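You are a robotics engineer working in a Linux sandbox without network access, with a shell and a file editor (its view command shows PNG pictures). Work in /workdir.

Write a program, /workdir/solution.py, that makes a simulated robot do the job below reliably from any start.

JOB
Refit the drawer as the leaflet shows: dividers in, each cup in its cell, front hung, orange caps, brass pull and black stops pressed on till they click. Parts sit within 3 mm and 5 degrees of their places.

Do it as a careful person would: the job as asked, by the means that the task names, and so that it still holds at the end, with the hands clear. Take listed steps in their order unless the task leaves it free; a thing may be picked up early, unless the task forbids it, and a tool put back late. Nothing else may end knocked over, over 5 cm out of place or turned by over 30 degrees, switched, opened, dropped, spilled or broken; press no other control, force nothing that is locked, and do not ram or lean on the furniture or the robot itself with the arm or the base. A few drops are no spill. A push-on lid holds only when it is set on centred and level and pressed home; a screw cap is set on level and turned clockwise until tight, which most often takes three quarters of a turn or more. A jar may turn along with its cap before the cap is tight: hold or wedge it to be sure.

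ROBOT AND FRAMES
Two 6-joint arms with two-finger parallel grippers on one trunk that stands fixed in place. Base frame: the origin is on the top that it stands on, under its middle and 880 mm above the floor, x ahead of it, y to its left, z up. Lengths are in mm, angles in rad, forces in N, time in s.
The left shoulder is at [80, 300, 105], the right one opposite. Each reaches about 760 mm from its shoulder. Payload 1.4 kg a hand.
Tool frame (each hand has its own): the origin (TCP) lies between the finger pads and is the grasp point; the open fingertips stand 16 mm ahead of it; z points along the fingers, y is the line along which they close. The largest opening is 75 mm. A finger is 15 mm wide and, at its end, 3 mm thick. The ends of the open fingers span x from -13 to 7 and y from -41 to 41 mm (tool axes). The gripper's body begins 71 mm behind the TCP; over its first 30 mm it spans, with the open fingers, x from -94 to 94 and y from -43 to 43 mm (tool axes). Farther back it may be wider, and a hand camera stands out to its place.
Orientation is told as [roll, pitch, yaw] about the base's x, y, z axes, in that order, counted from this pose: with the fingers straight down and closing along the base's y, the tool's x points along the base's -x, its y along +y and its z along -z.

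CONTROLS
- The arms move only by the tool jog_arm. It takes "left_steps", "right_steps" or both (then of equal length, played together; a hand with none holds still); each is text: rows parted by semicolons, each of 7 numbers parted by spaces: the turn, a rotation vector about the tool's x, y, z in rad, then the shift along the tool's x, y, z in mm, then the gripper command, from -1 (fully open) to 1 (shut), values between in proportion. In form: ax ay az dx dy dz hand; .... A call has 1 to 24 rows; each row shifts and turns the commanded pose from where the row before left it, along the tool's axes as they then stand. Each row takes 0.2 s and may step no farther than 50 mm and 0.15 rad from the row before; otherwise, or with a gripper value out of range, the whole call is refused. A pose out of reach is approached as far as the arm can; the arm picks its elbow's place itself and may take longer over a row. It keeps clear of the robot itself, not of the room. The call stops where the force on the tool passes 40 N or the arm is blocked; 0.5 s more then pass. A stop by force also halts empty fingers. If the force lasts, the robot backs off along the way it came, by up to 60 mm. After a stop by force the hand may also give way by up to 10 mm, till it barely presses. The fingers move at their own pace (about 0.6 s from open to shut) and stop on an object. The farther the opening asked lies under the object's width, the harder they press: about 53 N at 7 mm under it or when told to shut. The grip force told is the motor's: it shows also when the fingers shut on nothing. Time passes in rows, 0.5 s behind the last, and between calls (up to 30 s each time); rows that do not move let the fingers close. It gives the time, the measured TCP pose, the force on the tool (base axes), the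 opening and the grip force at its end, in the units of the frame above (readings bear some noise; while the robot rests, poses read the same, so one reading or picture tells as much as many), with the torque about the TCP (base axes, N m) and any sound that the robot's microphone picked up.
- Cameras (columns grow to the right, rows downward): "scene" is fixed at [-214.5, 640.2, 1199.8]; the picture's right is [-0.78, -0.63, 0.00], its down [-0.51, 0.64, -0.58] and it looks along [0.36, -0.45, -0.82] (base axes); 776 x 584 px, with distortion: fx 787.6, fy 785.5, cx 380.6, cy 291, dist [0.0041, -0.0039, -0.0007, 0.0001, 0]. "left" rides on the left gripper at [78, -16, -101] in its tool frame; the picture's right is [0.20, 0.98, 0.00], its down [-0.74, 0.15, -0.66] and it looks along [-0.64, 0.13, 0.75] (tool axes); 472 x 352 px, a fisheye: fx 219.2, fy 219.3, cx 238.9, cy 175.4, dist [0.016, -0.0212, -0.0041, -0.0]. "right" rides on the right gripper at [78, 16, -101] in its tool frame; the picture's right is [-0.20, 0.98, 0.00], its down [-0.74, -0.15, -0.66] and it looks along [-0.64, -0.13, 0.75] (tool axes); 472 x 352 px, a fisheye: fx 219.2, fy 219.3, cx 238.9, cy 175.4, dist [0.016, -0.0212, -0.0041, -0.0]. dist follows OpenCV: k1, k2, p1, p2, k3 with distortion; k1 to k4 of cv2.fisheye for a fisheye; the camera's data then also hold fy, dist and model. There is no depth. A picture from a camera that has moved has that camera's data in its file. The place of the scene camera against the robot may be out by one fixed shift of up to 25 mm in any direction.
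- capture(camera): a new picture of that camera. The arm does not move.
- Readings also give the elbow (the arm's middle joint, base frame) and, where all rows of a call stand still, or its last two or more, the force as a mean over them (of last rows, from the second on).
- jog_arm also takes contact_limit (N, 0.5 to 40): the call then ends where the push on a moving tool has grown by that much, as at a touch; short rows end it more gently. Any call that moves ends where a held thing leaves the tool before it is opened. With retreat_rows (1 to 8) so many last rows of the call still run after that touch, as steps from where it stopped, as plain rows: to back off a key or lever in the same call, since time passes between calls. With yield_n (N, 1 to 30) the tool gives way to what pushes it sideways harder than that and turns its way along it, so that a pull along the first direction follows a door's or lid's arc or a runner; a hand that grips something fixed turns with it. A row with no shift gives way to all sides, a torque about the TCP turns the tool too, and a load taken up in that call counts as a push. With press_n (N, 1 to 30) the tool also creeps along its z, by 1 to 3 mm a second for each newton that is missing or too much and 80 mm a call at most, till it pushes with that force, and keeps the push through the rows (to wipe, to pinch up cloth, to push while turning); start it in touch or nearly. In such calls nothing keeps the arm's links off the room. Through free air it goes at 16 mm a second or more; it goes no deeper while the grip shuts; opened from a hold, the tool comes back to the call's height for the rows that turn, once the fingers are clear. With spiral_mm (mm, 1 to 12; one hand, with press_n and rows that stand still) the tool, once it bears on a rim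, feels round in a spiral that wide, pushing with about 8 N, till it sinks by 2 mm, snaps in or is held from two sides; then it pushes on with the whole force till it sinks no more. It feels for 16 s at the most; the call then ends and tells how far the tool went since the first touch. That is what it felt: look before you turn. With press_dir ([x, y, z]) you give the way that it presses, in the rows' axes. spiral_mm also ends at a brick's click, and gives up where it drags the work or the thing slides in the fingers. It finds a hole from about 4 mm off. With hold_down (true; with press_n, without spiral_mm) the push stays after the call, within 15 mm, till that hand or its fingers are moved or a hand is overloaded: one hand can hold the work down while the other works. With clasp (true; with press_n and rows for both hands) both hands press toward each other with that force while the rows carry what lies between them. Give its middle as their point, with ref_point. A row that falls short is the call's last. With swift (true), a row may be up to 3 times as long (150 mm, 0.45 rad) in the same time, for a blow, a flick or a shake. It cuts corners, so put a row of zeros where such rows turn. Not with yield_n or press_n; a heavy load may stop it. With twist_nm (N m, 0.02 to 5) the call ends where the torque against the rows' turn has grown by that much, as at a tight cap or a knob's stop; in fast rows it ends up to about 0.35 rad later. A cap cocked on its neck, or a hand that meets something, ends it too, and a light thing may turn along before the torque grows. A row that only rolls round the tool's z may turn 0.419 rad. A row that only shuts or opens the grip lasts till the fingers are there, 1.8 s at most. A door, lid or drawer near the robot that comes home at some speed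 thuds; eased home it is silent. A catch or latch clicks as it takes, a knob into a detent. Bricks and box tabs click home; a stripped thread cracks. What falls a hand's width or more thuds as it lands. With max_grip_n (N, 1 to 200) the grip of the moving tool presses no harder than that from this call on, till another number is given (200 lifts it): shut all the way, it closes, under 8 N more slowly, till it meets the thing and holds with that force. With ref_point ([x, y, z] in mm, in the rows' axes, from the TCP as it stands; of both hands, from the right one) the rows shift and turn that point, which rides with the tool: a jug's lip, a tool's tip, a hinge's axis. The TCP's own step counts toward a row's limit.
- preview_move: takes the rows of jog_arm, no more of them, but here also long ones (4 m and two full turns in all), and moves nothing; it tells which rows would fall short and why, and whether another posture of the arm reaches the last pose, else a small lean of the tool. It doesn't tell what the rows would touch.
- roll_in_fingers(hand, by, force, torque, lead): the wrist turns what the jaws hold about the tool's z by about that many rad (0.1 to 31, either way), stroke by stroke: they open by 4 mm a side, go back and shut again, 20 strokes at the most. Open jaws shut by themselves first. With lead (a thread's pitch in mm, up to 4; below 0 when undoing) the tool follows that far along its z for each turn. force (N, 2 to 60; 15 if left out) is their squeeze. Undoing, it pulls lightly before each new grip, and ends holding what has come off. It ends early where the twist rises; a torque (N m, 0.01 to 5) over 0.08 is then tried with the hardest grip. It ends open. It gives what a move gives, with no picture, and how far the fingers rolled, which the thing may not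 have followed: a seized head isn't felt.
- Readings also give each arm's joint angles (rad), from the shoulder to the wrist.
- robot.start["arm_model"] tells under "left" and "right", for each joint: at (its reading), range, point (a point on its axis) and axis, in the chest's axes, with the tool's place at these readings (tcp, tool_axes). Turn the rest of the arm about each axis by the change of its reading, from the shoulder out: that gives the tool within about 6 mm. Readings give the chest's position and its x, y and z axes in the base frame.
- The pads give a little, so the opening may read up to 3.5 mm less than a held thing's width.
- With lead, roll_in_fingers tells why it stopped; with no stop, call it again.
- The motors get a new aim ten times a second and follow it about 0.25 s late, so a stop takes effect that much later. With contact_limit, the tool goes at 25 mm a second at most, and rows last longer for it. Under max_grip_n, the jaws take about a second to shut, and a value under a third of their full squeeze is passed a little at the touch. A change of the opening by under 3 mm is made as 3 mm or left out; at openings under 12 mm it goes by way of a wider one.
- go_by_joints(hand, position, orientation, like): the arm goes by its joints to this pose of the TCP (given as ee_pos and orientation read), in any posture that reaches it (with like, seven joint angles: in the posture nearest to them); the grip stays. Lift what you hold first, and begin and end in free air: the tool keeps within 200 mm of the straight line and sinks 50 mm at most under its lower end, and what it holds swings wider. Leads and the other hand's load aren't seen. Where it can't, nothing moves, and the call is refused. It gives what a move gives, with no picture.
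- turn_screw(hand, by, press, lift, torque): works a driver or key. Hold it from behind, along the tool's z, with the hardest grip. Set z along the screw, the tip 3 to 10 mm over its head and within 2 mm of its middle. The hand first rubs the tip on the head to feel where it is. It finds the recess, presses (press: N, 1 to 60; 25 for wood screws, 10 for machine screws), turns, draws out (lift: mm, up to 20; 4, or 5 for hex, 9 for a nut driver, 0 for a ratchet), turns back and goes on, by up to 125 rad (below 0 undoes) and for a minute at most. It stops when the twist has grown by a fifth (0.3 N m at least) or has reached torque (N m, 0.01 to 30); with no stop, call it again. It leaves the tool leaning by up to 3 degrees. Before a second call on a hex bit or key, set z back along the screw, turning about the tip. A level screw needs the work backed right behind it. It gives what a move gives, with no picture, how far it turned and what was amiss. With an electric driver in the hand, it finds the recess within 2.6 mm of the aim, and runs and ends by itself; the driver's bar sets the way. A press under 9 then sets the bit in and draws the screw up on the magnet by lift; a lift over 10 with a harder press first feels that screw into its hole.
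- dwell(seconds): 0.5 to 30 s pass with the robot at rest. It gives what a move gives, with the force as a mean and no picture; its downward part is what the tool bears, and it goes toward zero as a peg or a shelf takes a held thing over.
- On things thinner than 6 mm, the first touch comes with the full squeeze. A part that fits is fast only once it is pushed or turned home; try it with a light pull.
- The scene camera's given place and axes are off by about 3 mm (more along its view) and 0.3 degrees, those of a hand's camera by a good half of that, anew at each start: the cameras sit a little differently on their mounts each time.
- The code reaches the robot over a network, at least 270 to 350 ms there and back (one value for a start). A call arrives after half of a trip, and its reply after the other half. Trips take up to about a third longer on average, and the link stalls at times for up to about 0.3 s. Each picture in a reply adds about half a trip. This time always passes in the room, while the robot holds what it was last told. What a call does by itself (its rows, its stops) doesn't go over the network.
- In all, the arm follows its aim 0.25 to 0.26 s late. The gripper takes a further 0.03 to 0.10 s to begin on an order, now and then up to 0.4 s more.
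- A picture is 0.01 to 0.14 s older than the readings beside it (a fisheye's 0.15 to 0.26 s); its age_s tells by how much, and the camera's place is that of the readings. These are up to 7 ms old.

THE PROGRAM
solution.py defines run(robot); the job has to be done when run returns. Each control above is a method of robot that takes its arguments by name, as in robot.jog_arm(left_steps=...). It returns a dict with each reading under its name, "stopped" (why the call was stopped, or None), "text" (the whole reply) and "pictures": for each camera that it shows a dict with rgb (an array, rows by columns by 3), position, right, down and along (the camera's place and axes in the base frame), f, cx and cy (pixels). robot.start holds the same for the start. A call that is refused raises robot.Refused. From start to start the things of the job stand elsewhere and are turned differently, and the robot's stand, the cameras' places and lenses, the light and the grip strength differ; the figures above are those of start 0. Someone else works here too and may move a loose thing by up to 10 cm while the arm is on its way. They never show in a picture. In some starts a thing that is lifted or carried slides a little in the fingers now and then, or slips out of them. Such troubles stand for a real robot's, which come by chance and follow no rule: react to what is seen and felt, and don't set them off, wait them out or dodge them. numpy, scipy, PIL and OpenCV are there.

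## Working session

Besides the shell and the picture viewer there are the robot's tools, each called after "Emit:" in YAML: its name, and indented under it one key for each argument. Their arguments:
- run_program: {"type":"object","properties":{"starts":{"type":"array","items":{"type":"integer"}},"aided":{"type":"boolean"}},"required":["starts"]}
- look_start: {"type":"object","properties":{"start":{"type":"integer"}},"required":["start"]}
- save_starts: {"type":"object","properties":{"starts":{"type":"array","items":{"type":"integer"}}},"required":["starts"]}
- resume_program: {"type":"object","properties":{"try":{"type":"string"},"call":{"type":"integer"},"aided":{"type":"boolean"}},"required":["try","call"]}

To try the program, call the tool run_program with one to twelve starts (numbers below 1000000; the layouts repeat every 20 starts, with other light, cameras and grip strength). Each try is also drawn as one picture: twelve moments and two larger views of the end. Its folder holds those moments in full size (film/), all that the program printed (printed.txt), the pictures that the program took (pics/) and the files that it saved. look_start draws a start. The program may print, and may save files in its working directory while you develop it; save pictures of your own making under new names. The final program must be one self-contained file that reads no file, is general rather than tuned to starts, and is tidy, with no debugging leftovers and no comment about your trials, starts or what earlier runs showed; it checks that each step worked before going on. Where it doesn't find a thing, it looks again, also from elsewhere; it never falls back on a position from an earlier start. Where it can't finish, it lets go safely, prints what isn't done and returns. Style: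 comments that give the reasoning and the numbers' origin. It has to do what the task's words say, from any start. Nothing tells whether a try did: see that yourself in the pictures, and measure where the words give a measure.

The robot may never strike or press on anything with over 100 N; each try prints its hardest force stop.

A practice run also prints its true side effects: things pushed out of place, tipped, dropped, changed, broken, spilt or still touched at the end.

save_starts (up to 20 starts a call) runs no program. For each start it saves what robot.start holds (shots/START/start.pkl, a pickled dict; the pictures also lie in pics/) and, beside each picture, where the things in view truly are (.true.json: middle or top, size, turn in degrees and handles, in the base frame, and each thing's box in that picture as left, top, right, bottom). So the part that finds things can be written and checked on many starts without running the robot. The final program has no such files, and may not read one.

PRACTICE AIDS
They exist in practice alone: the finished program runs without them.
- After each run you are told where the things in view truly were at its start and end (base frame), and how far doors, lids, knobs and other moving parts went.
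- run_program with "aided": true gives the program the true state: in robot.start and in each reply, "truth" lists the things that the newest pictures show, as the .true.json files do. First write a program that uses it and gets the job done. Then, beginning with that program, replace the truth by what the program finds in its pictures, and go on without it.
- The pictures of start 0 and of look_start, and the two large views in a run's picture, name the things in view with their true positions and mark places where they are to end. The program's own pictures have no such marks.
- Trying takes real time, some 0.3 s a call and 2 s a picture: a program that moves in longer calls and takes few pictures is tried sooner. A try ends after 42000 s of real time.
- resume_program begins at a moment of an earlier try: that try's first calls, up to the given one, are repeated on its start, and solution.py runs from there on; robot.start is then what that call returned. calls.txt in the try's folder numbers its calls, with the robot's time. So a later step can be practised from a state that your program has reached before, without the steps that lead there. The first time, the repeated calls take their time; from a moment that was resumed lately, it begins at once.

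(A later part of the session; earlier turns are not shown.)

```bash
cd /workdir && cat src/c_vision.py src/d_arm.py
```

```text
# ---------------------------------------------------------------- pictures

def camera_pose(picture):
    pose = frame(picture["position"])
    u, _, vt = np.linalg.svd(np.array([picture["right"], picture["down"], picture["along"]]).T)
    pose[:3, :3] = u @ vt
    return pose


class Lens:
    """A hand camera's fisheye."""

    def __init__(self, picture):
        self.focal = np.array([picture["f"], picture["fy"]])
        self.centre = np.array([picture["cx"], picture["cy"]])
        self.dist = np.r_[np.asarray(picture["dist"])[::-1], 1]
        self.shape = picture["rgb"].shape[:2]

    def project(self, points):
        off_axis = norm(points[..., :2], axis=-1) + 1e-9
        angle = np.arctan2(off_axis, points[..., 2])
        bounded = np.minimum(angle, 1.2)            # the polynomial folds back farther out
        scale = angle * np.polyval(self.dist, bounded ** 2) / off_axis
        return points[..., :2] * scale[..., None] * self.focal + self.centre

    def mask(self, hand, mount):
        """The pixels that show the room: inside the image circle and beside the own hand."""
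        covered = np.zeros(self.shape, np.uint8)
        weights = np.linspace(0, 1, 5)[:, None, None, None]
        for corners in carry(inv(mount), hand.corners):
            filled = (corners[:, None] * weights + corners[None] * (1 - weights)).reshape(-1, 3)
            cv2.fillConvexPoly(covered, cv2.convexHull(self.project(filled).astype(np.int32)), 1)
        free = np.zeros(self.shape, np.uint8)
        cv2.circle(free, tuple(int(v) for v in self.centre), 228, 1, -1)
        free[:2] = free[-2:] = free[:, :2] = free[:, -2:] = 0
        return (free > 0) & (cv2.dilate(covered, np.ones((5, 5), np.uint8)) == 0)


class View:
    """A camera at a pose in the kit's frame, with or without a picture."""

    def __init__(self, lens, pose, mask, rgb=None):
        self.lens, self.pose, self.mask = lens, pose, mask
        if rgb is not None:
            # Logarithms make a contrast the same in light and shade; colour counts double,
            # since shadows change it little.
            self.logs = np.log(rgb.astype(np.float32) + 12)
            self.tones = 2 * self.logs - self.logs.mean(2, keepdims=True)

    def pixels(self, points):
        return self.lens.project((points - self.pose[:3, 3]) @ self.pose[:3, :3])

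    def shows(self, points, solids):
        """Which points are in the picture with nothing in front of them."""
        column, row = np.rint(self.pixels(points)).astype(int).T
        seen = self.mask[row.clip(0, self.mask.shape[0] - 1), column.clip(0, self.mask.shape[1] - 1)]
        seen[seen] = ~hidden(points[seen], self.pose[:3, 3], solids)
        return seen

    def detail(self, points):
        """How well it shows level edges at these points: best from 150 mm or less, straight above."""
        rays = self.pose[:3, 3] - points
        distance = norm(rays, axis=-1)
        return np.minimum(150 / distance, 1) * np.maximum(rays[..., 2], 0) / distance

    def visible_edges(self, things, solids):
        edges = np.concatenate([thing.edges(self.pose[:3, 3]) for thing in things])
        for share in (0.15, 0.85):
            edges = edges[self.shows(edges[:, 0] * share + edges[:, 1] * (1 - share), solids)]
        return edges[norm(self.pixels(edges[:, 0]) - self.pixels(edges[:, 1]), axis=1) > 2]

    def slopes(self, edges, centre):
        """Per edge piece: pixels that it moves sideways for each mm and rad of a motion about
        centre, its normal in the picture, and a weight that grows with its length there."""
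        along = self.pixels(edges[:, 1]) - self.pixels(edges[:, 0])
        length = norm(along, axis=1) + 1e-9
        normal = along[:, ::-1] * (-1, 1) / length[:, None]
        middle = edges.mean(1)
        moves = self.pixels(middle[:, None] + 0.01 * np.eye(3)) - self.pixels(middle)[:, None]
        slope = (moves * normal[:, None]).sum(2) / 0.01
        return np.hstack([slope, np.cross(middle - centre, slope)]), normal, np.minimum(length / 12, 1)

    def contrasts(self, edges, normal, reach, step):
        """Per edge piece: the contrast across it at offsets from -reach to reach pixels."""
        shares = np.linspace(0.12, 0.88, 7)[:, None]
        spots = self.pixels(edges[:, :1] * (1 - shares) + edges[:, 1:] * shares)
        offsets = np.arange(-reach - 1, reach + 1.01, step)
        grid = (spots[:, :, None] + offsets[:, None] * normal[:, None, None]).astype(np.float32)
        if not len(edges):
            return np.zeros((0, len(offsets) - round(2 / step)))
        tones = cv2.remap(self.tones, grid.reshape(-1, len(offsets), 2), None, cv2.INTER_CUBIC,
                          borderMode=cv2.BORDER_REPLICATE).reshape(*grid.shape[:3], 3).mean(1)
        span = round(2 / step)
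        return norm(tones[:, span:] - tones[:, :-span], axis=2) / np.sqrt(3)


PIXEL_NOISE = 0.5       # how well one edge piece is located, in pixels


def probe(sights, move, centre, reach, step):
    """Slopes, weights and contrasts of the edges of all sights (view, edges) after a motion."""
    found = []
    for view, edges in sights:
        edges = carry(move, edges)
        slopes, normal, weight = view.slopes(edges, centre)
        found.append((slopes, weight, view.contrasts(edges, normal, reach, step)))
    return [np.concatenate(column) for column in zip(*found)]


def rough_fit(sights, centre, spread):
    """Search the motions that the covariance spread allows, from blurred to sharp contrasts."""
    root = np.linalg.cholesky(spread)
    slopes = np.concatenate([view.slopes(edges, centre)[0] for view, edges in sights]) @ root
    blur = np.percentile(norm(slopes, axis=1), 80)
    reach = int(np.clip(3 * blur + 10, 12, 45))
    _, weight, contrast = probe(sights, np.eye(4), centre, reach, 1.0)
    contrast = contrast / (contrast + 0.15)         # a faint edge counts nearly like a strong one
    slopes, rows = slopes.astype(np.float32), np.arange(len(slopes)) * (2 * reach + 1)
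    tries, scatter = RNG.normal(size=(3000, 6)).astype(np.float32), 0.5
    for width in np.geomspace(np.clip(blur / 3, 1, 3), 0.7, 7):
        ridge = gaussian_filter1d(contrast, width, axis=1)
        ridge = (ridge - uniform_filter1d(ridge, 21, axis=1)) * weight[:, None] * width
        ridge[:, [0, -1]] = 0
        offsets = (tries @ slopes.T + (reach + 0.5)).astype(np.int32).clip(0, 2 * reach)
        score = ridge.ravel()[rows + offsets].sum(1) - 0.15 * (tries ** 2).sum(1)
        best = tries[np.argsort(-score)[:80]]
        noise = RNG.normal(size=(1600, 6)) * RNG.uniform(0.1, 1, (1600, 1)) * scatter
        tries = np.concatenate([best, np.repeat(best, 20, 0) + noise]).astype(np.float32)
        scatter *= 0.62
    return root @ best[0]


def register(sights, centre, spread):
    """Find the motion about centre that lays the edges on those in the pictures.

    Gives the motion (shift and turn), the information that the pictures hold about it, and for
    each edge piece how surely it has found a partner, and the most that this could be.
    """
    count = sum(len(edges) for _, edges in sights)
    if count < 4:
        return np.zeros(6), np.zeros((6, 6)), np.zeros(count), np.zeros(count)
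    step = rough_fit(sights, centre, spread)
    for widths in ((1.5, 1.2, 1.0), (0.8, 0.6, 0.6, 0.6)):
        slopes, weight, contrast = probe(sights, motion(step, centre), centre + step[:3], 5, 0.5)
        before, here, after = contrast[:, :-2], contrast[:, 1:-1], contrast[:, 2:]
        peak = (here > before) & (here >= after) & (here > 0.03)
        shift = 0.5 * (before - after) / np.minimum(before - 2 * here + after, -1e-9)
        place = (np.arange(1, contrast.shape[1] - 1) + np.where(peak, shift, 0)) * 0.5 - 5
        strength = np.where(peak, here / (here + 0.12), 0)
        rows, more = np.arange(len(slopes)), np.zeros(6)
        for width in widths:
            odds = strength * np.exp(-0.5 * ((place - (slopes @ more)[:, None]) / width) ** 2)
            partner = odds.argmax(1)
            trust = weight * odds[rows, partner] ** 2 / (odds.sum(1) + 1e-9)
            information = slopes.T @ (slopes * trust[:, None]) / PIXEL_NOISE ** 2
            pull = slopes.T @ (trust * place[rows, partner]) / PIXEL_NOISE ** 2
            more = np.linalg.solve(information + inv(spread), pull - inv(spread) @ step)
        step = gap(frame(centre), frame(centre + step[:3] + more[:3], more[3:]) @ frame(turn=step[3:]))
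    return step, information, trust, weight


def spread_of(shifts, turns, axes=np.eye(3)):
    """The covariance of a pose with these standard errors along and about the given axes."""
    both = np.kron(np.eye(2), axes)
    return both @ np.diag(np.r_[shifts, turns] ** 2) @ both.T



CELL = 1.5      # mm per cell of a map
MAP = np.stack(np.meshgrid(np.arange(384) * CELL - 280, np.arange(640) * CELL - 480, indexing="ij"), -1)


def edge_map(views, height):
    """The edges that the views show on a level plane; only those at that height add up.

    An edge is a complex number with twice its normal's angle, so that its sign doesn't matter.
    """
    points, total, weights = np.dstack([MAP, np.full(MAP.shape[:2], height)]), 0, 0.5
    for view in views:
        pixels = view.pixels(points).astype(np.float32)
        tones = cv2.GaussianBlur(cv2.remap(view.tones, pixels, None, cv2.INTER_LINEAR), (0, 0), 0.7)
        along_x, along_y = np.gradient(tones, axis=(0, 1))
        edges = ((along_x + 1j * along_y) ** 2).mean(2)
        weight = view.detail(points) * cv2.remap(view.mask.astype(np.uint8), pixels, None, cv2.INTER_NEAREST)
        total, weights = total + weight * edges / (np.abs(edges) + 0.05 ** 2), weights + weight
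    return total / weights


def matches(edges, outline, yaws, count):
    """The likeliest places (x, y, yaw) of an outline of level edge pieces on a map, with scores."""
    spectrum, scores = fft2(edges.astype(np.complex64)), []
    shares = np.linspace(0.05, 0.95, 10)[:, None, None]
    for yaw in yaws:
        turned = carry(upright(0, 0, 0, yaw), outline)
        along = (turned[:, 1] - turned[:, 0]) @ (1, 1j, 0)
        cells = np.rint((turned[:, 0] * shares + turned[:, 1] * (1 - shares)) / CELL).astype(int)
        stamp = np.zeros(edges.shape, np.complex64)
        np.add.at(stamp, (cells[..., 0], cells[..., 1]), np.tile(-along ** 2 / np.abs(along), (10, 1)))
        scores.append(ifft2(spectrum * fft2(stamp).conj()).real / (10 * np.abs(along).sum()))
    best = np.max(scores, 0)
    peaks = np.argwhere(best == maximum_filter(best, 9))
    peaks = peaks[np.argsort(-best[tuple(peaks.T)])[:count]]
    return [(*MAP[i, j], yaws[np.argmax([score[i, j] for score in scores])], best[i, j]) for i, j in peaks]


def colour_at(points, views, solids):
    """The middling colour at some points, as logarithms: red and blue over green, brightness."""
    samples = [np.zeros((0, 3))]
    for view in views:
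        column, row = np.rint(view.pixels(points[view.shows(points, solids)])).astype(int).T
        samples.append(view.logs[row, column])
    samples = np.concatenate(samples) @ np.array([(1, -1, 0), (0, -1, 1), (1 / 3, 1 / 3, 1 / 3)]).T
    return np.median(samples, 0) if len(samples) else np.full(3, np.nan)

# ---------------------------------------------------------------- arms

JOINTS = [0, 1, 3, 4, 5, 6]     # the readings' third angle is always zero
ROW_TIME = 0.2

# Per joint, from the shoulder out.
STIFFNESS = np.array([85, 85, 85, 10, 10, 10]) * 1e3        # N mm per rad of command error
FRICTION = np.array([6, 17, 15, 12, 11, 10]) * 1e-3         # rad of command error before it moves
PLAY = np.array([2.9, 0.8, 0.5, 1.7, 1.7, 2.3]) * 1e-3      # rad that the link trails the motor
DELAY = np.array([0.08, 0.08, 0.08, 0.2, 0.2, 0.2])         # s that it trails a moving command
RUN_UP = np.array([14, 0, 0, 0, -24, 24]) * 1e-3            # rad, for joints that a descent leaves still

# What the pictures teach about an arm, and how far each figure may be out at first: the base's
# shift and turn against the kit, the joints' zeros, their sag per 100 mm of the hand's lever,
# the camera's seat, and an error of each joint that holds only near the present posture.
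BASE, ZERO, SAG, SEAT, NEAR = (slice(i, i + 6) for i in range(0, 30, 6))
DOUBT = np.array([30, 30, 8, 0.02, 0.02, 0.08] + [0.01, 0.02, 0.02, 0.045, 0.045, 0.045]
                 + [1e-4, 0.004, 0.004, 0.015, 0.015, 0.005] + [1.5, 1.5, 2, 0.003, 0.003, 0.003]
                 + [0.0015, 0.0015, 0.0015, 0.0025, 0.0025, 0.0025])
VIEW_NOISE = spread_of([0.15] * 3, [0.001] * 3)     # what the edge model itself is out by


class Arm:
    """One arm. Its angles are the motors' readings, less the play."""

    def __init__(self, robot, side):
        self.robot, self.side, self.sign = robot, side, 1 if side == "left" else -1
        start, model = robot.start, robot.start["arm_model"][side]
        chest = np.array(start["chest position"])
        self.rest = np.array(model["at"])[JOINTS]
        self.limits = np.array(model["range"])[JOINTS].T
        self.points = np.array(model["point"])[JOINTS] + chest
        self.axes = unit(np.array(model["axis"])[JOINTS])
        self.screws = np.zeros((6, 4, 4))
        self.screws[:, :3, :3] = np.cross(np.eye(3), self.axes[:, None])
        self.screws[:, :3, 3] = np.cross(self.points, self.axes)
        self.rest_tool = frame(model["tcp"] + chest, turn_of(np.array(model["tool_axes"]).T))
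        self.lens = Lens(start["pictures"][side])
        self.mount = inv(self.told_pose(start)) @ camera_pose(start["pictures"][side])
        self.state, self.spread = np.zeros(30), np.diag(DOUBT ** 2)
        self.state[0] = -300        # first guess: the drawer is amid the space that both hands reach
        self.motors, self.play = np.array(start[side + "_joint angles"])[JOINTS], np.zeros(6)
        # Per joint, how far the command must lead: a part for either way, and one that changes
        # sign with the way. Their spread is in units of one move's scatter.
        self.leads = np.stack([np.zeros(6), FRICTION + PLAY], 1)
        self.lead_spread = np.tile(np.diag([2.0, 0.7]), (6, 1, 1))
        self.tie, self.ties, self.settled = self.mount, 0, False
        self.load, self.in_hand, self.hand_opening = None, None, None
        self.forearm = Thing("forearm")
        self.forearm.block((-40, 300), (-45, 45), (-45, 70), spacing=60)
        self.pedestal = Thing("pedestal")
        self.pedestal.block((-50, 50), (-50, 50), (0, 150), spacing=60)
        x, y, _ = -self.points[0]           # the robot's mast, between the two pedestals
        self.pedestal.block((x - 60, x + 50), (y - 50, y + 50), (0, 600), spacing=60)
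        self.read(start)
        self.command, self.synced, self.asked_opening = self.motors, False, self.opening
        self.seen_at = self.home = self.angles

    # -- kinematics

    def chain(self, angles):
        """The model's tool pose and Jacobian in the robot's frame, and the joints' places."""
< truncated lines 278-288 >
...opes, -1, -2), places

    def model(self, angles):
        return self.chain(angles)[0]

    def tool(self, angles=None, state=None):
        """Where the tool truly is, in the kit's frame, by what the pictures have taught."""
        angles = self.angles if angles is None else angles
        state = self.state if state is None else state
        levers = (self.chain(angles)[1][..., 2, :] - self.chain(self.rest)[1][2]) / 100
        true = angles + state[..., ZERO] + state[..., SAG] * levers + state[..., NEAR]
        return self.base(state) @ self.model(true)

    @staticmethod
    def base(state):
        return frame(turn=state[..., 3:6]) @ frame(state[..., :3])

    def seat(self, state=None):
        seat = (self.state if state is None else state)[..., SEAT]
        return self.mount @ frame(seat[..., :3], seat[..., 3:])

    def camera(self, state=None):
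        return self.tool(state=state) @ self.seat(state)

    def slopes(self, angles):
        """The Jacobian in the kit's axes."""
        return np.kron(np.eye(2), self.base(self.state)[:3, :3]) @ self.chain(angles + self.state[ZERO])[1]

    def solve(self, pose, guess=None):
        """Angles that put the tool at pose; not a number where there are none."""
        if guess is None:
            # Turn the resting posture toward the pose, and its last joint to the pose's yaw.
            local = inv(self.base(self.state)) @ pose
            offset = carry(local, np.array([[-44.0, 0, -180]]))[..., 0, :] - self.points[0]
            bearing = np.arctan2(offset[..., 1], offset[..., 0])
            yaw = np.arctan2(-local[..., 0, 1], local[..., 1, 1])
            guess = np.broadcast_to(self.rest, bearing.shape + (6,)).copy()
            guess[..., 0] = bearing * self.axes[0, 2]
            guess[..., 5] = (yaw - bearing + np.pi) % (2 * np.pi) - np.pi
        angles = np.broadcast_to(guess, pose.shape[:-2] + (6,)).copy()
        for _ in range(16):
            error = gap(self.tool(angles), pose)[..., None]
            step = np.linalg.solve(self.slopes(angles) + 1e-9 * np.eye(6), error)[..., 0]
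            size = np.abs(step).max(-1, keepdims=True)
            angles += step * np.minimum(1, 0.4 / (size + 1e-12))
            if size.max() < 2e-5:
                break
        return np.where(size < 1e-3, angles, np.nan)

    def margin(self, angles):
        """How far the nearest joint is from its limit; -1 where there are no angles."""
        free = np.minimum(angles - self.limits[0], self.limits[1] - angles).min(-1)
        return np.nan_to_num(free, nan=-1.0)

    def elbow_room(self, angles):
        """Roughly, the mm that hand, camera and load have to spare from the own base and upper arm."""
        tool, _, places = self.chain(angles)
        points, radii = np.array([(0, 0, -100), self.mount[:3, 3]]), [115, 70]
        if self.load:
            ends = carry(self.in_hand, self.load.skin[::10])
            points, radii = np.vstack([points, ends]), radii + [60] * len(ends)
        points, spare = carry(tool, points), []
        for low, high in ((places[..., 0, :] * (1, 1, 0), places[..., 1, :]),
                          (places[..., 1, :], places[..., 2, :])):
            bone, offset = (high - low)[..., None, :], points - low[..., None, :]
            share = ((offset * bone).sum(-1) / (bone ** 2).sum(-1)).clip(0, 1)
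            spare.append((norm(offset - share[..., None] * bone, axis=-1) - radii).min(-1))
        return np.minimum(*spare)

    # -- learning from pictures

    def camera_slopes(self):
        return gap(self.camera(), self.camera(self.state + 1e-5 * np.eye(30))).T / 1e-5

    def camera_spread(self):
        """Let the near errors fade with the way gone, and tell how unsure the camera's pose is."""
        keep = np.ones(30)
        keep[NEAR] = np.exp(-norm(self.angles - self.seen_at) / 0.6 - 0.03)
        self.state, self.seen_at = self.state * keep, self.angles
        self.spread = self.spread * np.outer(keep, keep) + np.diag(DOUBT ** 2 * (1 - keep ** 2))
        slopes = self.camera_slopes()
        return slopes @ self.spread @ slopes.T + VIEW_NOISE

    def learn(self, camera, information):
        """A Kalman step, given the camera's likeliest pose after a picture."""
        before = self.state
        for _ in range(3):
            slopes = self.camera_slopes()
            spread = slopes @ self.spread @ slopes.T + VIEW_NOISE
            gain = self.spread @ slopes.T @ inv(spread)
            self.state = before + gain @ (gap(self.camera(), camera) + slopes @ (self.state - before))
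        self.spread = self.spread - gain @ (spread - inv(inv(spread) + information)) @ gain.T
        self.update_bodies()

    # -- readings

    def told_pose(self, reply):
        turn = Rotation.from_euler("xyz", reply[self.side + "_orientation"]).as_rotvec()
        return frame(reply[self.side + "_ee_pos"], turn) @ DOWN

    def read(self, reply):
        self.opening, self.force = reply[self.side + "_opening"], reply[self.side + "_contact_force"]
        if self.load and any(sound in reply.get("heard", "") for sound in ("snap", "click")):
            self.load.snapped = True
        self.read_pose(self.told_pose(reply), np.array(reply[self.side + "_joint angles"])[JOINTS])

    def read_pose(self, told, motors):
        """Take the motors' angles from the told pose, which is steadier than their own readings."""
        for _ in range(3):
            tool, slopes, _ = self.chain(motors)
            motors = motors + np.linalg.solve(slopes, gap(tool, told))
        self.play = np.clip(self.play + motors - self.motors, -PLAY, PLAY)
        self.motors, self.angles = motors, motors - self.play
        self.update_bodies()

    def update_bodies(self):
        opening = round(self.opening)
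        if opening != self.hand_opening:
            self.hand_opening, self.hand = opening, self.shape(opening)
            self.mask = self.lens.mask(make_hand(opening), self.mount)
        self.hand.pose = self.tool()
        elbow, wrist = carry(self.base(self.state), self.chain(self.angles)[2][2:4])
        x, y, z = wrist - elbow
        self.forearm.pose = upright(*elbow, np.arctan2(y, x)) @ frame(turn=(0, -np.arctan2(z, np.hypot(x, y)), 0))
        self.pedestal.pose = self.base(self.state) @ frame(self.points[0] * (1, 1, 0))
        if self.load:
            self.load.pose = self.hand.pose @ self.in_hand

    def bodies(self):
        return [self.hand, self.forearm, self.pedestal]

    def shape(self, opening):
        """The gripper with its camera, a 20 mm cube on a stick."""
        hand = make_hand(opening)
        x, y, z = self.mount[:3, 3]
        hand.block((x - 13, x + 15), (y - 13, y + 13), (z + 9, z - 19), spacing=30)
        return hand

    def snap(self):
        """A picture. Its camera's place is the newest reading, by way of their mean tie at rest."""
        picture = self.robot.capture(camera=self.side)["pictures"][self.side]
        camera = camera_pose(picture)
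        if self.settled:
            self.ties += 1
            step = gap(self.tie, inv(self.model(self.motors)) @ camera) / self.ties
            self.tie = motion(step, self.tie[:3, 3]) @ self.tie
        self.read_pose(camera @ inv(self.tie), self.motors)
        self.settled = False
        return picture["rgb"]

    # -- moving

    def rows(self, commands):
        poses = self.model(np.vstack([self.command, commands]))
        steps = inv(poses[:-1]) @ poses[1:]
        grip = np.full((len(steps), 1), np.clip(1 - self.asked_opening / 37.5, -1, 1))
        table = np.hstack([turn_of(steps[:, :3, :3]), steps[:, :3, 3], grip])
        return {self.side + "_steps": "; ".join(" ".join("%.5f" % v for v in row) for row in table)}

    def can_follow(self, path, other=None, other_path=()):
        """Ask the robot, which knows best where it would meet itself. The other arm moves after."""
        rows = self.rows(np.vstack([path] + [path[-1]] * len(other_path)))
        if len(other_path):
            rows.update(other.rows(np.vstack([other.command] * len(path) + [other_path])))
        try:
            return "fall short" not in self.robot.preview_move(**rows)["text"]
        except self.robot.Refused:
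            return False

    def send(self, commands, **options):
        """Command these motor angles, one set a row."""
        ends = np.vstack([self.command, np.clip(commands, *(self.limits + [[0.002], [-0.002]]))])
        steps = gap(self.model(ends[:-1]), self.model(ends[1:]))
        rows = np.maximum(norm(steps[:, :3], axis=1) / 46, norm(steps[:, 3:], axis=1) / 0.14)
        commands = np.vstack([np.linspace(a, b, int(n) + 2)[1:]         # a row's limits: 50, 0.15
                              for a, b, n in zip(ends, ends[1:], rows)])
        for first in range(0, len(commands), 24):
            chunk = commands[first:first + 24]
            try:
                reply = self.robot.jog_arm(**self.rows(chunk), **options)
            except self.robot.Refused as refusal:
                raise Setback("a move was refused: %s" % refusal)
            self.command, self.settled = chunk[-1], False
            self.read(reply)
            if reply["stopped"] or "short" in reply["text"]:
                self.command, self.synced = self.motors, False
                raise Setback("the %s arm stopped: %s" % (self.side, reply["stopped"] or "no reach"))

    def sync(self):
        """In free air: set the command outright, since rows only tell changes of it."""
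        pose = self.model(self.motors)
        turn = Rotation.from_matrix((pose @ DOWN)[:3, :3]).as_euler("xyz")
        try:
            reply = self.robot.go_by_joints(hand=self.side, position=pose[:3, 3].tolist(),
                                            orientation=turn.tolist(),
                                            like=np.insert(self.motors, 2, 0).tolist())
        except self.robot.Refused:
            return
        self.command, self.synced = self.motors, True
        self.read(reply)

    def bearing(self, angles, force):
        """The command's lead that makes the soft joints push with force (N, kit's axes)."""
        return (np.swapaxes(self.slopes(angles)[..., :3, :], -1, -2) @ force[..., None])[..., 0] / STIFFNESS

    def follow(self, path, speed, settle=3, push=0.0, free=True):
        """Move along a path of angles, commanding ahead of friction and weight.

        speed (mm/s) and push (N, downward) hold for the whole path or for each of its points.
        The error left by a move through free air teaches how far ahead to command next time.
        """
        path = np.vstack([self.angles, path])
        # The way of the farthest point of the hand or of a divider, about 200 mm out.
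        steps = gap(self.model(path[:-1]), self.model(path[1:]))
        ways = np.maximum(norm(steps[:, :3], axis=1), np.abs(np.diff(path, axis=0)).max(1) * 250)
        times = np.r_[0, np.cumsum(ways / speed + 1e-6)]
        # An even pace with soft ends; these last longer for a fast move.
        even = np.ones(int(np.ceil(times[-1] / ROW_TIME)))
        eased = np.r_[0, np.cumsum(np.convolve(even, np.ones(2 + 2 * (np.min(speed) > 50))))]
        eased *= times[-1] / eased[-1]
        aims = np.stack([np.interp(eased, times, column) for column in path.T], 1)
        pushes = np.interp(eased, times[1:], np.broadcast_to(push, len(ways))) - self.weight()
        pace = np.vstack([aims[2:] - aims[:-2], np.zeros(6)]) / (2 * ROW_TIME)
        senses, sense, anchor, turned = [], np.zeros(6), aims[0].copy(), aims[0].copy()
        for aim in np.vstack([aims[2:], aims[-1]]):
            moving = (np.abs(aim - anchor) > 2e-3) | ((aim - anchor) * sense > 0)
            turned = np.where(moving & (np.sign(aim - anchor) != sense), anchor, turned)
            sense, anchor = np.where(moving, np.sign(aim - anchor), sense), np.where(moving, aim, anchor)
            senses.append(sense)
        commands = (aims[1:] + self.leads[:, 0] + np.array(senses) * self.leads[:, 1] + DELAY * pace
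                    + self.bearing(aims[1:], pushes[1:, None] * (0, 0, -1)))
        self.send(np.vstack([commands] + [commands[-1]] * settle))
        # The readings miss a turn back within the call, which takes up the play anew.
        sense = np.where(np.abs(aims[-1] - turned) > 8e-3, sense, 0)
        self.play = np.where(sense != 0, sense * PLAY, self.play)
        self.read_pose(self.model(self.motors), self.motors)
        self.lead_spread[:, 0, 0] += (norm(path[-1] - path[0]) / 0.8) ** 2 + 0.06
        self.settled = settle >= 3
        if free and self.settled:
            basis = np.stack([np.abs(sense), sense], 1)
            pull = (self.lead_spread @ basis[..., None])[..., 0]
            gain = pull / ((pull * basis).sum(1, keepdims=True) + 1)
            self.leads += gain * np.clip(aims[-1] - self.angles, -0.025, 0.025)[:, None]
            self.lead_spread -= gain[:, :, None] * pull[:, None]

    def weight(self):
        return self.load.weight if self.load else 0.0

    def reach(self, poses):
        """The angles, near the present ones, for these tool poses."""
        path = self.solve(np.array(poses), self.angles)
        if self.margin(path).min() < 0:
            raise Setback("the %s arm cannot reach" % self.side)
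        return path

    def slide(self, pose, speed, **options):
        """Go straight to a tool pose."""
        self.follow(self.reach(straight(self.tool(), pose)), speed, **options)

    def approach(self, poses, speed=9, free=True):
        """Come down on the first tool pose, and go on through the others at speed.

        Small corrections are lost in the friction. So each joint takes a run-up, always from
        the same side, and trails its command as it did the time before.
        """
        onward = [pose for a, b in zip(poses, poses[1:]) for pose in straight(a, b)]
        path = self.reach([raised(poses[0], 8), poses[0]] + onward)
        path[0] += RUN_UP
        self.follow(path, np.r_[30, 16, [speed] * len(onward)], free=free)

    def lift(self, height):
        """Go straight up by height, slowly at first; where the arm ends, stop short of it."""
        heights = np.linspace(0, height, int(height / 8) + 2)[1:]
        path = self.solve(np.array([raised(self.tool(), h) for h in heights]), self.angles)
        usable = np.logical_and.accumulate(self.margin(path) > 0)
        if usable.any():
            self.follow(path[usable], np.where(heights < 22, 25, 70)[usable])

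    def relax(self):
        """Put each command in the middle of its joint's friction, so that nothing presses."""
        slack = self.angles + self.leads[:, 0] + self.bearing(self.angles, np.array([0, 0, self.weight()]))
        count = int(np.abs(slack - self.command).max() / 0.04) + 1
        self.send(np.linspace(self.command, slack, count + 1)[1:])

    def set_opening(self, opening, **options):
        self.asked_opening = opening
        self.send(np.array([self.command] * 3), **options)
```

```bash
cd /workdir && cat src/e_bench.py && sed -n 58,75p src/d_arm.py
```

```text
# ---------------------------------------------------------------- looking and planning

LIMIT_MARGIN = 0.07     # rad kept from the joints' limits, for the commands that run ahead
TRANSIT_ROOM = 14       # mm kept from everything on fast moves
FAST, SLOW = 160, 16    # mm/s: through free air, and close to the work
GOOD_VIEW, FAIR_VIEW = 0.33, 0.26   # shares of the edges found; a wrong pose gets up to about 0.2
PART_SURE, PART_SEEN = 0.42, 0.24   # the same for a part


def resting_doubt(part, shift):
    """A part that stands on something can hardly tilt or change its height. A long one's place
    along its length is vague, since only its short ends tell it."""
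    shifts = shift * np.maximum(part.size[:2] / 100, 1)
    return spread_of((*shifts, 0.4), (0.004, 0.004, shift / part.size.max()), part.pose[:3, :3])


def on_board(part):
    return (np.abs(carry(part.pose, part.marks)[:, :2] - BOARD_MIDDLE) < BOARD_HALF + 8).all()


class Bench:
    """What is known of the kit and both arms, and how to look and move among it."""

    def __init__(self, robot, parts):
        self.arms = self.left, self.right = Arm(robot, "left"), Arm(robot, "right")
        self.fixed = [make_drawer(), make_board(), make_leaflet()]
        self.parts = parts

    def other(self, arm):
        return self.right if arm is self.left else self.left

    def obstacles(self, arm, but=()):
        """The solids around an arm, not counting its own hand."""
        things = self.fixed + [part for part in self.parts if part.found] + self.other(arm).bodies()
        return solids_of([thing for thing in things if thing not in but])

    def screens(self, arm, part):
        """What may hide a part's edges from an arm's camera, the part itself included."""
        return np.concatenate([self.obstacles(arm, but=[part]), part.solids()])

    def no_go(self, arm):
        """The obstacles, and the 100 mm round each part that someone may have shifted."""
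        solids = [self.obstacles(arm, but=[arm.load])]
        for part in self.parts:
            if part.found and part.movable and not part.placed and part is not arm.load:
                zone, (x, y, z) = Thing("zone"), part.pose[:3, 3]
                zone.block((x - 130, x + 130), (y - 130, y + 130), (0, z + part.size[2]), spacing=300)
                solids.append(zone.solids())
        return np.concatenate(solids)

    # -- pictures

    def look(self, arm):
        """Take a picture, and correct the arm's model by where the known things are in it."""
        rgb = arm.snap()
        spread = arm.camera_spread()
        view = View(arm.lens, arm.camera(), arm.mask, rgb)
        fit, pose, information = self.locate(arm, view, spread)
        if fit < GOOD_VIEW:
            # Try from other poses that the doubt allows; this is how the kit is first found.
            start, tries = view.pose, 60 if spread[0, 0] > 10 ** 2 else 6
            for step in RNG.multivariate_normal(np.zeros(6), spread, tries):
                view.pose = motion(step, start[:3, 3]) @ start
                fit, pose, information = max((fit, pose, information),
                                             self.locate(arm, view, spread), key=lambda f: f[0])
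                if fit >= GOOD_VIEW:
                    break
        view.located = fit >= FAIR_VIEW
        if view.located:
            arm.learn(pose, information)
        view.pose, view.arm = pose if view.located else arm.camera(), arm
        return view

    def locate(self, arm, view, spread):
        """The camera's pose that fits the picture best, searched near the view's present one."""
        landmarks = self.fixed + [part for part in self.parts if part.known]
        solids, pose = self.obstacles(arm), view.pose
        # One search reaches about 8 mm and 0.04 rad; after a long step, search again.
        scale = np.minimum(1, np.array([8, 8, 8, 0.04, 0.04, 0.04]) / np.sqrt(np.diag(spread)))
        spread = spread * np.outer(scale, scale)
        for _ in range(1 if scale.min() == 1 else 2):
            sights = [(view, view.visible_edges(landmarks, solids))]
            step, information, matched, total = register(sights, view.pose[:3, 3], spread)
            view.pose = inv(motion(step, view.pose[:3, 3])) @ view.pose
        view.pose, pose = pose, view.pose
        return matched.sum() / (total.sum() + 10), pose, information     # a few edges fit anywhere

    def measure(self, part, views, spread):
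        """Fit a part's pose to the views; spread is the doubt about it. Gives how well it fits."""
        sights = [(view, view.visible_edges([part], self.screens(view.arm, part))) for view in views]
        edges = np.concatenate([np.zeros((0, 2, 3))] + [edges for _, edges in sights])
        step, _, matched, total = register(sights, part.pose[:3, 3], spread)
        self.put(part, motion(step, part.pose[:3, 3]) @ part.pose)
        # Long edges fit a wrong part, place or way round too; ends, notches and brackets don't.
        across = np.abs(unit(edges[:, 1] - edges[:, 0]) @ part.pose[:3, part.size.argmax()]) < 0.9
        return (matched.sum() / (total.sum() + 0.5) + matched[across].sum() / (total[across].sum() + 1)) / 2

    def put(self, part, pose):
        part.pose = pose
        for arm in self.arms:
            if arm.load is part:
                arm.in_hand = inv(arm.hand.pose) @ pose

    def search(self, part, views, spread, tries=20):
        """Measure from several first guesses and keep the best, since one edge looks like the next."""
        start, fits = part.pose, []
        for step in [np.zeros(6), *RNG.multivariate_normal(np.zeros(6), spread, tries)]:
            part.pose = motion(step, start[:3, 3]) @ start
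            self.measure(part, views, spread / 4)
            fit = self.measure(part, views, spread / 16)
            away = gap(start, part.pose)
            fits.append((fit - away @ inv(spread) @ away / 300, fit, part.pose))
        _, fit, pose = max(fits, key=lambda one: one[0])
        self.put(part, pose)
        return fit

    def detect(self, twins, views):
        """Find parts of one kind: by the outline of their tops, their colour, then all their edges."""
        part, tries = twins[0], []
        top = part.lines[(part.lines[..., 2] > part.size[2] - 1.5).all(1)]
        yaws = np.arange(0, np.pi, 3 * CELL / part.size.max()) if len(part.turns) <= 2 else [0]
        solids = solids_of(self.fixed + [one for one in self.parts if one.found])
        for stand in part.stands:
            edges = edge_map(views, BOARD + stand + top[..., 2].mean())
            for x, y, yaw, score in matches(edges, top, yaws, 20 + 8 * len(twins)):
                for flip in (0, np.pi) if len(part.turns) == 1 else (0,):
                    part.pose = upright(x, y, BOARD + stand, yaw + flip)
                    patches = carry(part.pose, part.patches)
                    near = [view for view in views if view.detail(patches).mean() > 0.15]
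                    strangeness = norm((colour_at(patches, near, solids) - part.colour) / COLOUR_SCATTER)
                    if strangeness < 3.5 and room(patches, solids).min() > 0 and on_board(part):
                        self.measure(part, near, resting_doubt(part, 4))
                        fit = self.measure(part, near, resting_doubt(part, 1))
                        tries.append((2 * fit + score - strangeness / 25, part.pose, near))
        twins = list(twins)
        for _, pose, near in sorted(tries, key=lambda one: -one[0])[:4 + 6 * len(twins)]:
            if twins and room(carry(pose, part.patches), solids).min() > 3:
                twins[-1].pose = pose
                if self.search(twins[-1], near, resting_doubt(twins[-1], 4)) > PART_SEEN:
                    twin = twins.pop()
                    twin.found = twin.known = True
                    solids = np.concatenate([solids, twin.solids()])

    def postures(self, arm, tools, works=()):
        """Those of the tool poses that an arm can take in free air, and its angles there.

        The other hand is to have room at its tool poses in works.
        """
        angles, other = arm.solve(tools), self.other(arm)
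        usable = np.flatnonzero(arm.margin(angles) > LIMIT_MARGIN)
        usable = usable[arm.elbow_room(angles[usable]) > 10]
        skins = carry(tools[usable], arm.hand.skin)
        clear = room(skins, self.no_go(arm)).min(1) > TRANSIT_ROOM + 6
        for work in [other.hand.pose, *works]:
            solids = solids_of([other.hand, other.forearm]) @ other.hand.pose @ inv(work)
            clear &= room(skins, solids).min(1) > 50
        return tools[usable[clear]], angles[usable[clear]]

    def look_from(self, arm, choices, works=()):
        """Look from the first of these postures that there is a way to."""
        other = self.other(arm)
        for angles in choices[:12]:
            path = self.route(arm, angles)
            if path is not None and len(works):
                # The other hand is to have 15 mm to spare, for its commands run ahead of it.
                nearer = frame(15 * unit(arm.tool(angles)[:3, 3] - works[0, :3, 3]))
                work = other.solve(nearer @ works, other.angles)
                if not arm.can_follow(path[::-2][::-1], other, work[other.margin(work) > 0]):
                    continue
            if path is not None:
                self.travel(arm, path)
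                return self.look(arm)
        raise Setback("the %s arm finds no place to look from" % arm.side)

    def view_of(self, arm, part, spread, views=(), works=()):
        """Look at a part from where that adds most to the views of it."""
        count = 3000
        centre = carry(part.pose, part.size[None] * (0, 0, 0.5))[0]
        tools = hand_pose((0, 0, 0), RNG.uniform(-np.pi, np.pi, count), RNG.uniform(-0.3, 0.7, count))
        # The part is to appear beside or below the fingers, 130 to 320 mm away.
        spots = RNG.uniform((-1.1, -0.7, 1), (1.1, 0.4, 1), (count, 3))
        spots *= RNG.uniform(130, 320, (count, 1)) / norm(spots, axis=1, keepdims=True)
        tools[:, :3, 3] = centre - carry(tools @ arm.seat(), spots[:, None])[:, 0]
        # Each arm stays on its own side, so that they never cross.
        tools, angles = self.postures(arm, tools[(tools[:, 1, 3] - centre[1]) * arm.sign > -60], works)
        solids = {one: self.screens(one, part) for one in self.arms}

        def told(view, owner):
            slopes, _, weight = view.slopes(view.visible_edges([part], solids[owner]), part.pose[:3, 3])
            return slopes.T @ (slopes * weight[:, None])

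        known, costs = inv(spread) + sum(told(view, view.arm) for view in views), []
        for tool, way in zip(tools, norm(angles - arm.angles, axis=1)):
            doubt = np.diag(inv(known + told(View(arm.lens, tool @ arm.seat(), arm.mask), arm)))
            error = np.sqrt(doubt[:3].sum() + doubt[3:].sum() * (part.size.max() / 3) ** 2)
            costs.append(error * (1 + 0.15 * way))
        return self.look_from(arm, angles[np.argsort(costs)], works)

    def scout(self, arm, spots, views):
        """Look down on the spots that the views have shown least, from above all parts."""
        count = 2500
        points = RNG.uniform((-150, -30, 145), (200, 420, 190), (count, 3)) * (1, arm.sign, 1)
        tools, angles = self.postures(arm, hand_pose(points, RNG.uniform(-np.pi, np.pi, count),
                                                     RNG.uniform(-0.3, 0.4, count)))
        solids, rim = solids_of(self.fixed), self.fixed[0].lines.mean(1)[::4]
        shown = np.reshape([view.detail(spots) * view.shows(spots, solids) for view in views], (-1, len(spots)))
        eyes, gains = np.reshape([view.pose[:3, 3] for view in views], (-1, 3)), []
        for tool, way in zip(tools, norm(angles - arm.angles, axis=1)):
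            view = View(arm.lens, tool @ arm.seat(), arm.mask)
            # A second picture from nearly the same place tells little.
            seen = (0.4 + 4 * np.exp(-norm(eyes - view.pose[:3, 3], axis=1) / 50)) @ shown
            gain = np.sqrt(seen + view.detail(spots) * view.shows(spots, solids)) - np.sqrt(seen)
            # Without the drawer in it, a picture cannot be located.
            gains.append(gain.sum() * min(view.shows(rim, solids).sum() / 30, 1) ** 2 / (1 + 0.1 * way))
        return self.look_from(arm, angles[np.argsort(gains)[::-1]])

    # -- routes

    def route(self, arm, goal):
        """A path of angles to goal that keeps hand and load clear, or None.

        It is the straight one, bent by two sine waves per joint, which a random search adapts.
        """
        skin = arm.hand.skin
        if arm.load:
            skin = np.vstack([skin, carry(arm.in_hand, arm.load.skin)])
        solids, start = self.no_go(arm), arm.angles
        span = norm(goal - start)
        shares = np.linspace(0, 1, int(np.clip(span / 0.08, 8, 23)))[:, None]
        waves = np.sin(np.pi * shares * (1, 2))
        direct = start + shares * (goal - start)
        low = np.minimum(arm.limits[0] + LIMIT_MARGIN, np.minimum(start, goal))
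        high = np.maximum(arm.limits[1] - LIMIT_MARGIN, np.maximum(start, goal))

        def spare(paths):
            return np.stack([room(carry(arm.tool(paths), skin), solids).min(-1) - TRANSIT_ROOM,
                             arm.elbow_room(paths) / 2], -1)

        # Where an end is tight, the path may be as tight near that end.
        ends = np.minimum(spare(direct[[0, -1]]) - 1, 0)
        fade = np.clip(1 - shares * span / 0.5, 0, 1)
        allowed = np.minimum(ends[0] * fade, ends[1] * fade[::-1])
        bends, scatter = np.zeros((1, 2, 6)), np.array([0.25, 0.2, 0.2, 0.25, 0.2, 0.45])
        for _ in range(9):
            paths = np.clip(direct + waves @ bends, low, high)
            short = np.maximum(allowed - spare(paths), 0)
            order = np.argsort(short.sum((1, 2)) + 8 * norm(bends, axis=(1, 2)))
            if short[order[0]].max() < 1:
                break
            best = bends[order[:4]]
            noise = RNG.normal(size=(32, 2, 6)) * scatter * [[1], [0.5]]
            bends, scatter = np.concatenate([best, best[RNG.integers(len(best), size=32)] + noise]), scatter * 0.8
        path, short = paths[order[0], 1:], short[order[0]]
        return path if short[:, 0].max() < TRANSIT_ROOM / 3 and arm.can_follow(path) else None

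    def travel(self, arm, path):
        if path is None:
            raise Setback("the %s arm finds no clear way" % arm.side)
        if not arm.synced:
            arm.sync()
        arm.follow(path, FAST, settle=1)

    def go(self, arm, angles):
        if norm(angles - arm.angles) > 0.03:
            self.travel(arm, self.route(arm, angles))

        self.seen_at = self.home = self.angles

    # -- kinematics

    def chain(self, angles):
        """The model's tool pose and Jacobian in the robot's frame, and the joints' places."""
        change = (angles - self.rest)[..., None, None]
        steps = (np.eye(4) + np.sin(change) * self.screws
                 + (1 - np.cos(change)) * (self.screws @ self.screws))
        links = [steps[..., 0, :, :]]
        for joint in range(1, 6):
            links.append(links[-1] @ steps[..., joint, :, :])
        tool, links = links[-1] @ self.rest_tool, np.stack(links, -3)
        axes = (links[..., :3, :3] @ self.axes[..., None])[..., 0]
        places = carry(links, self.points[:, None])[..., 0, :]
        slopes = np.concatenate([np.cross(axes, tool[..., None, :3, 3] - places), axes], -1)
        return tool, np.swapaxes(slopes, -1, -2), places
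```

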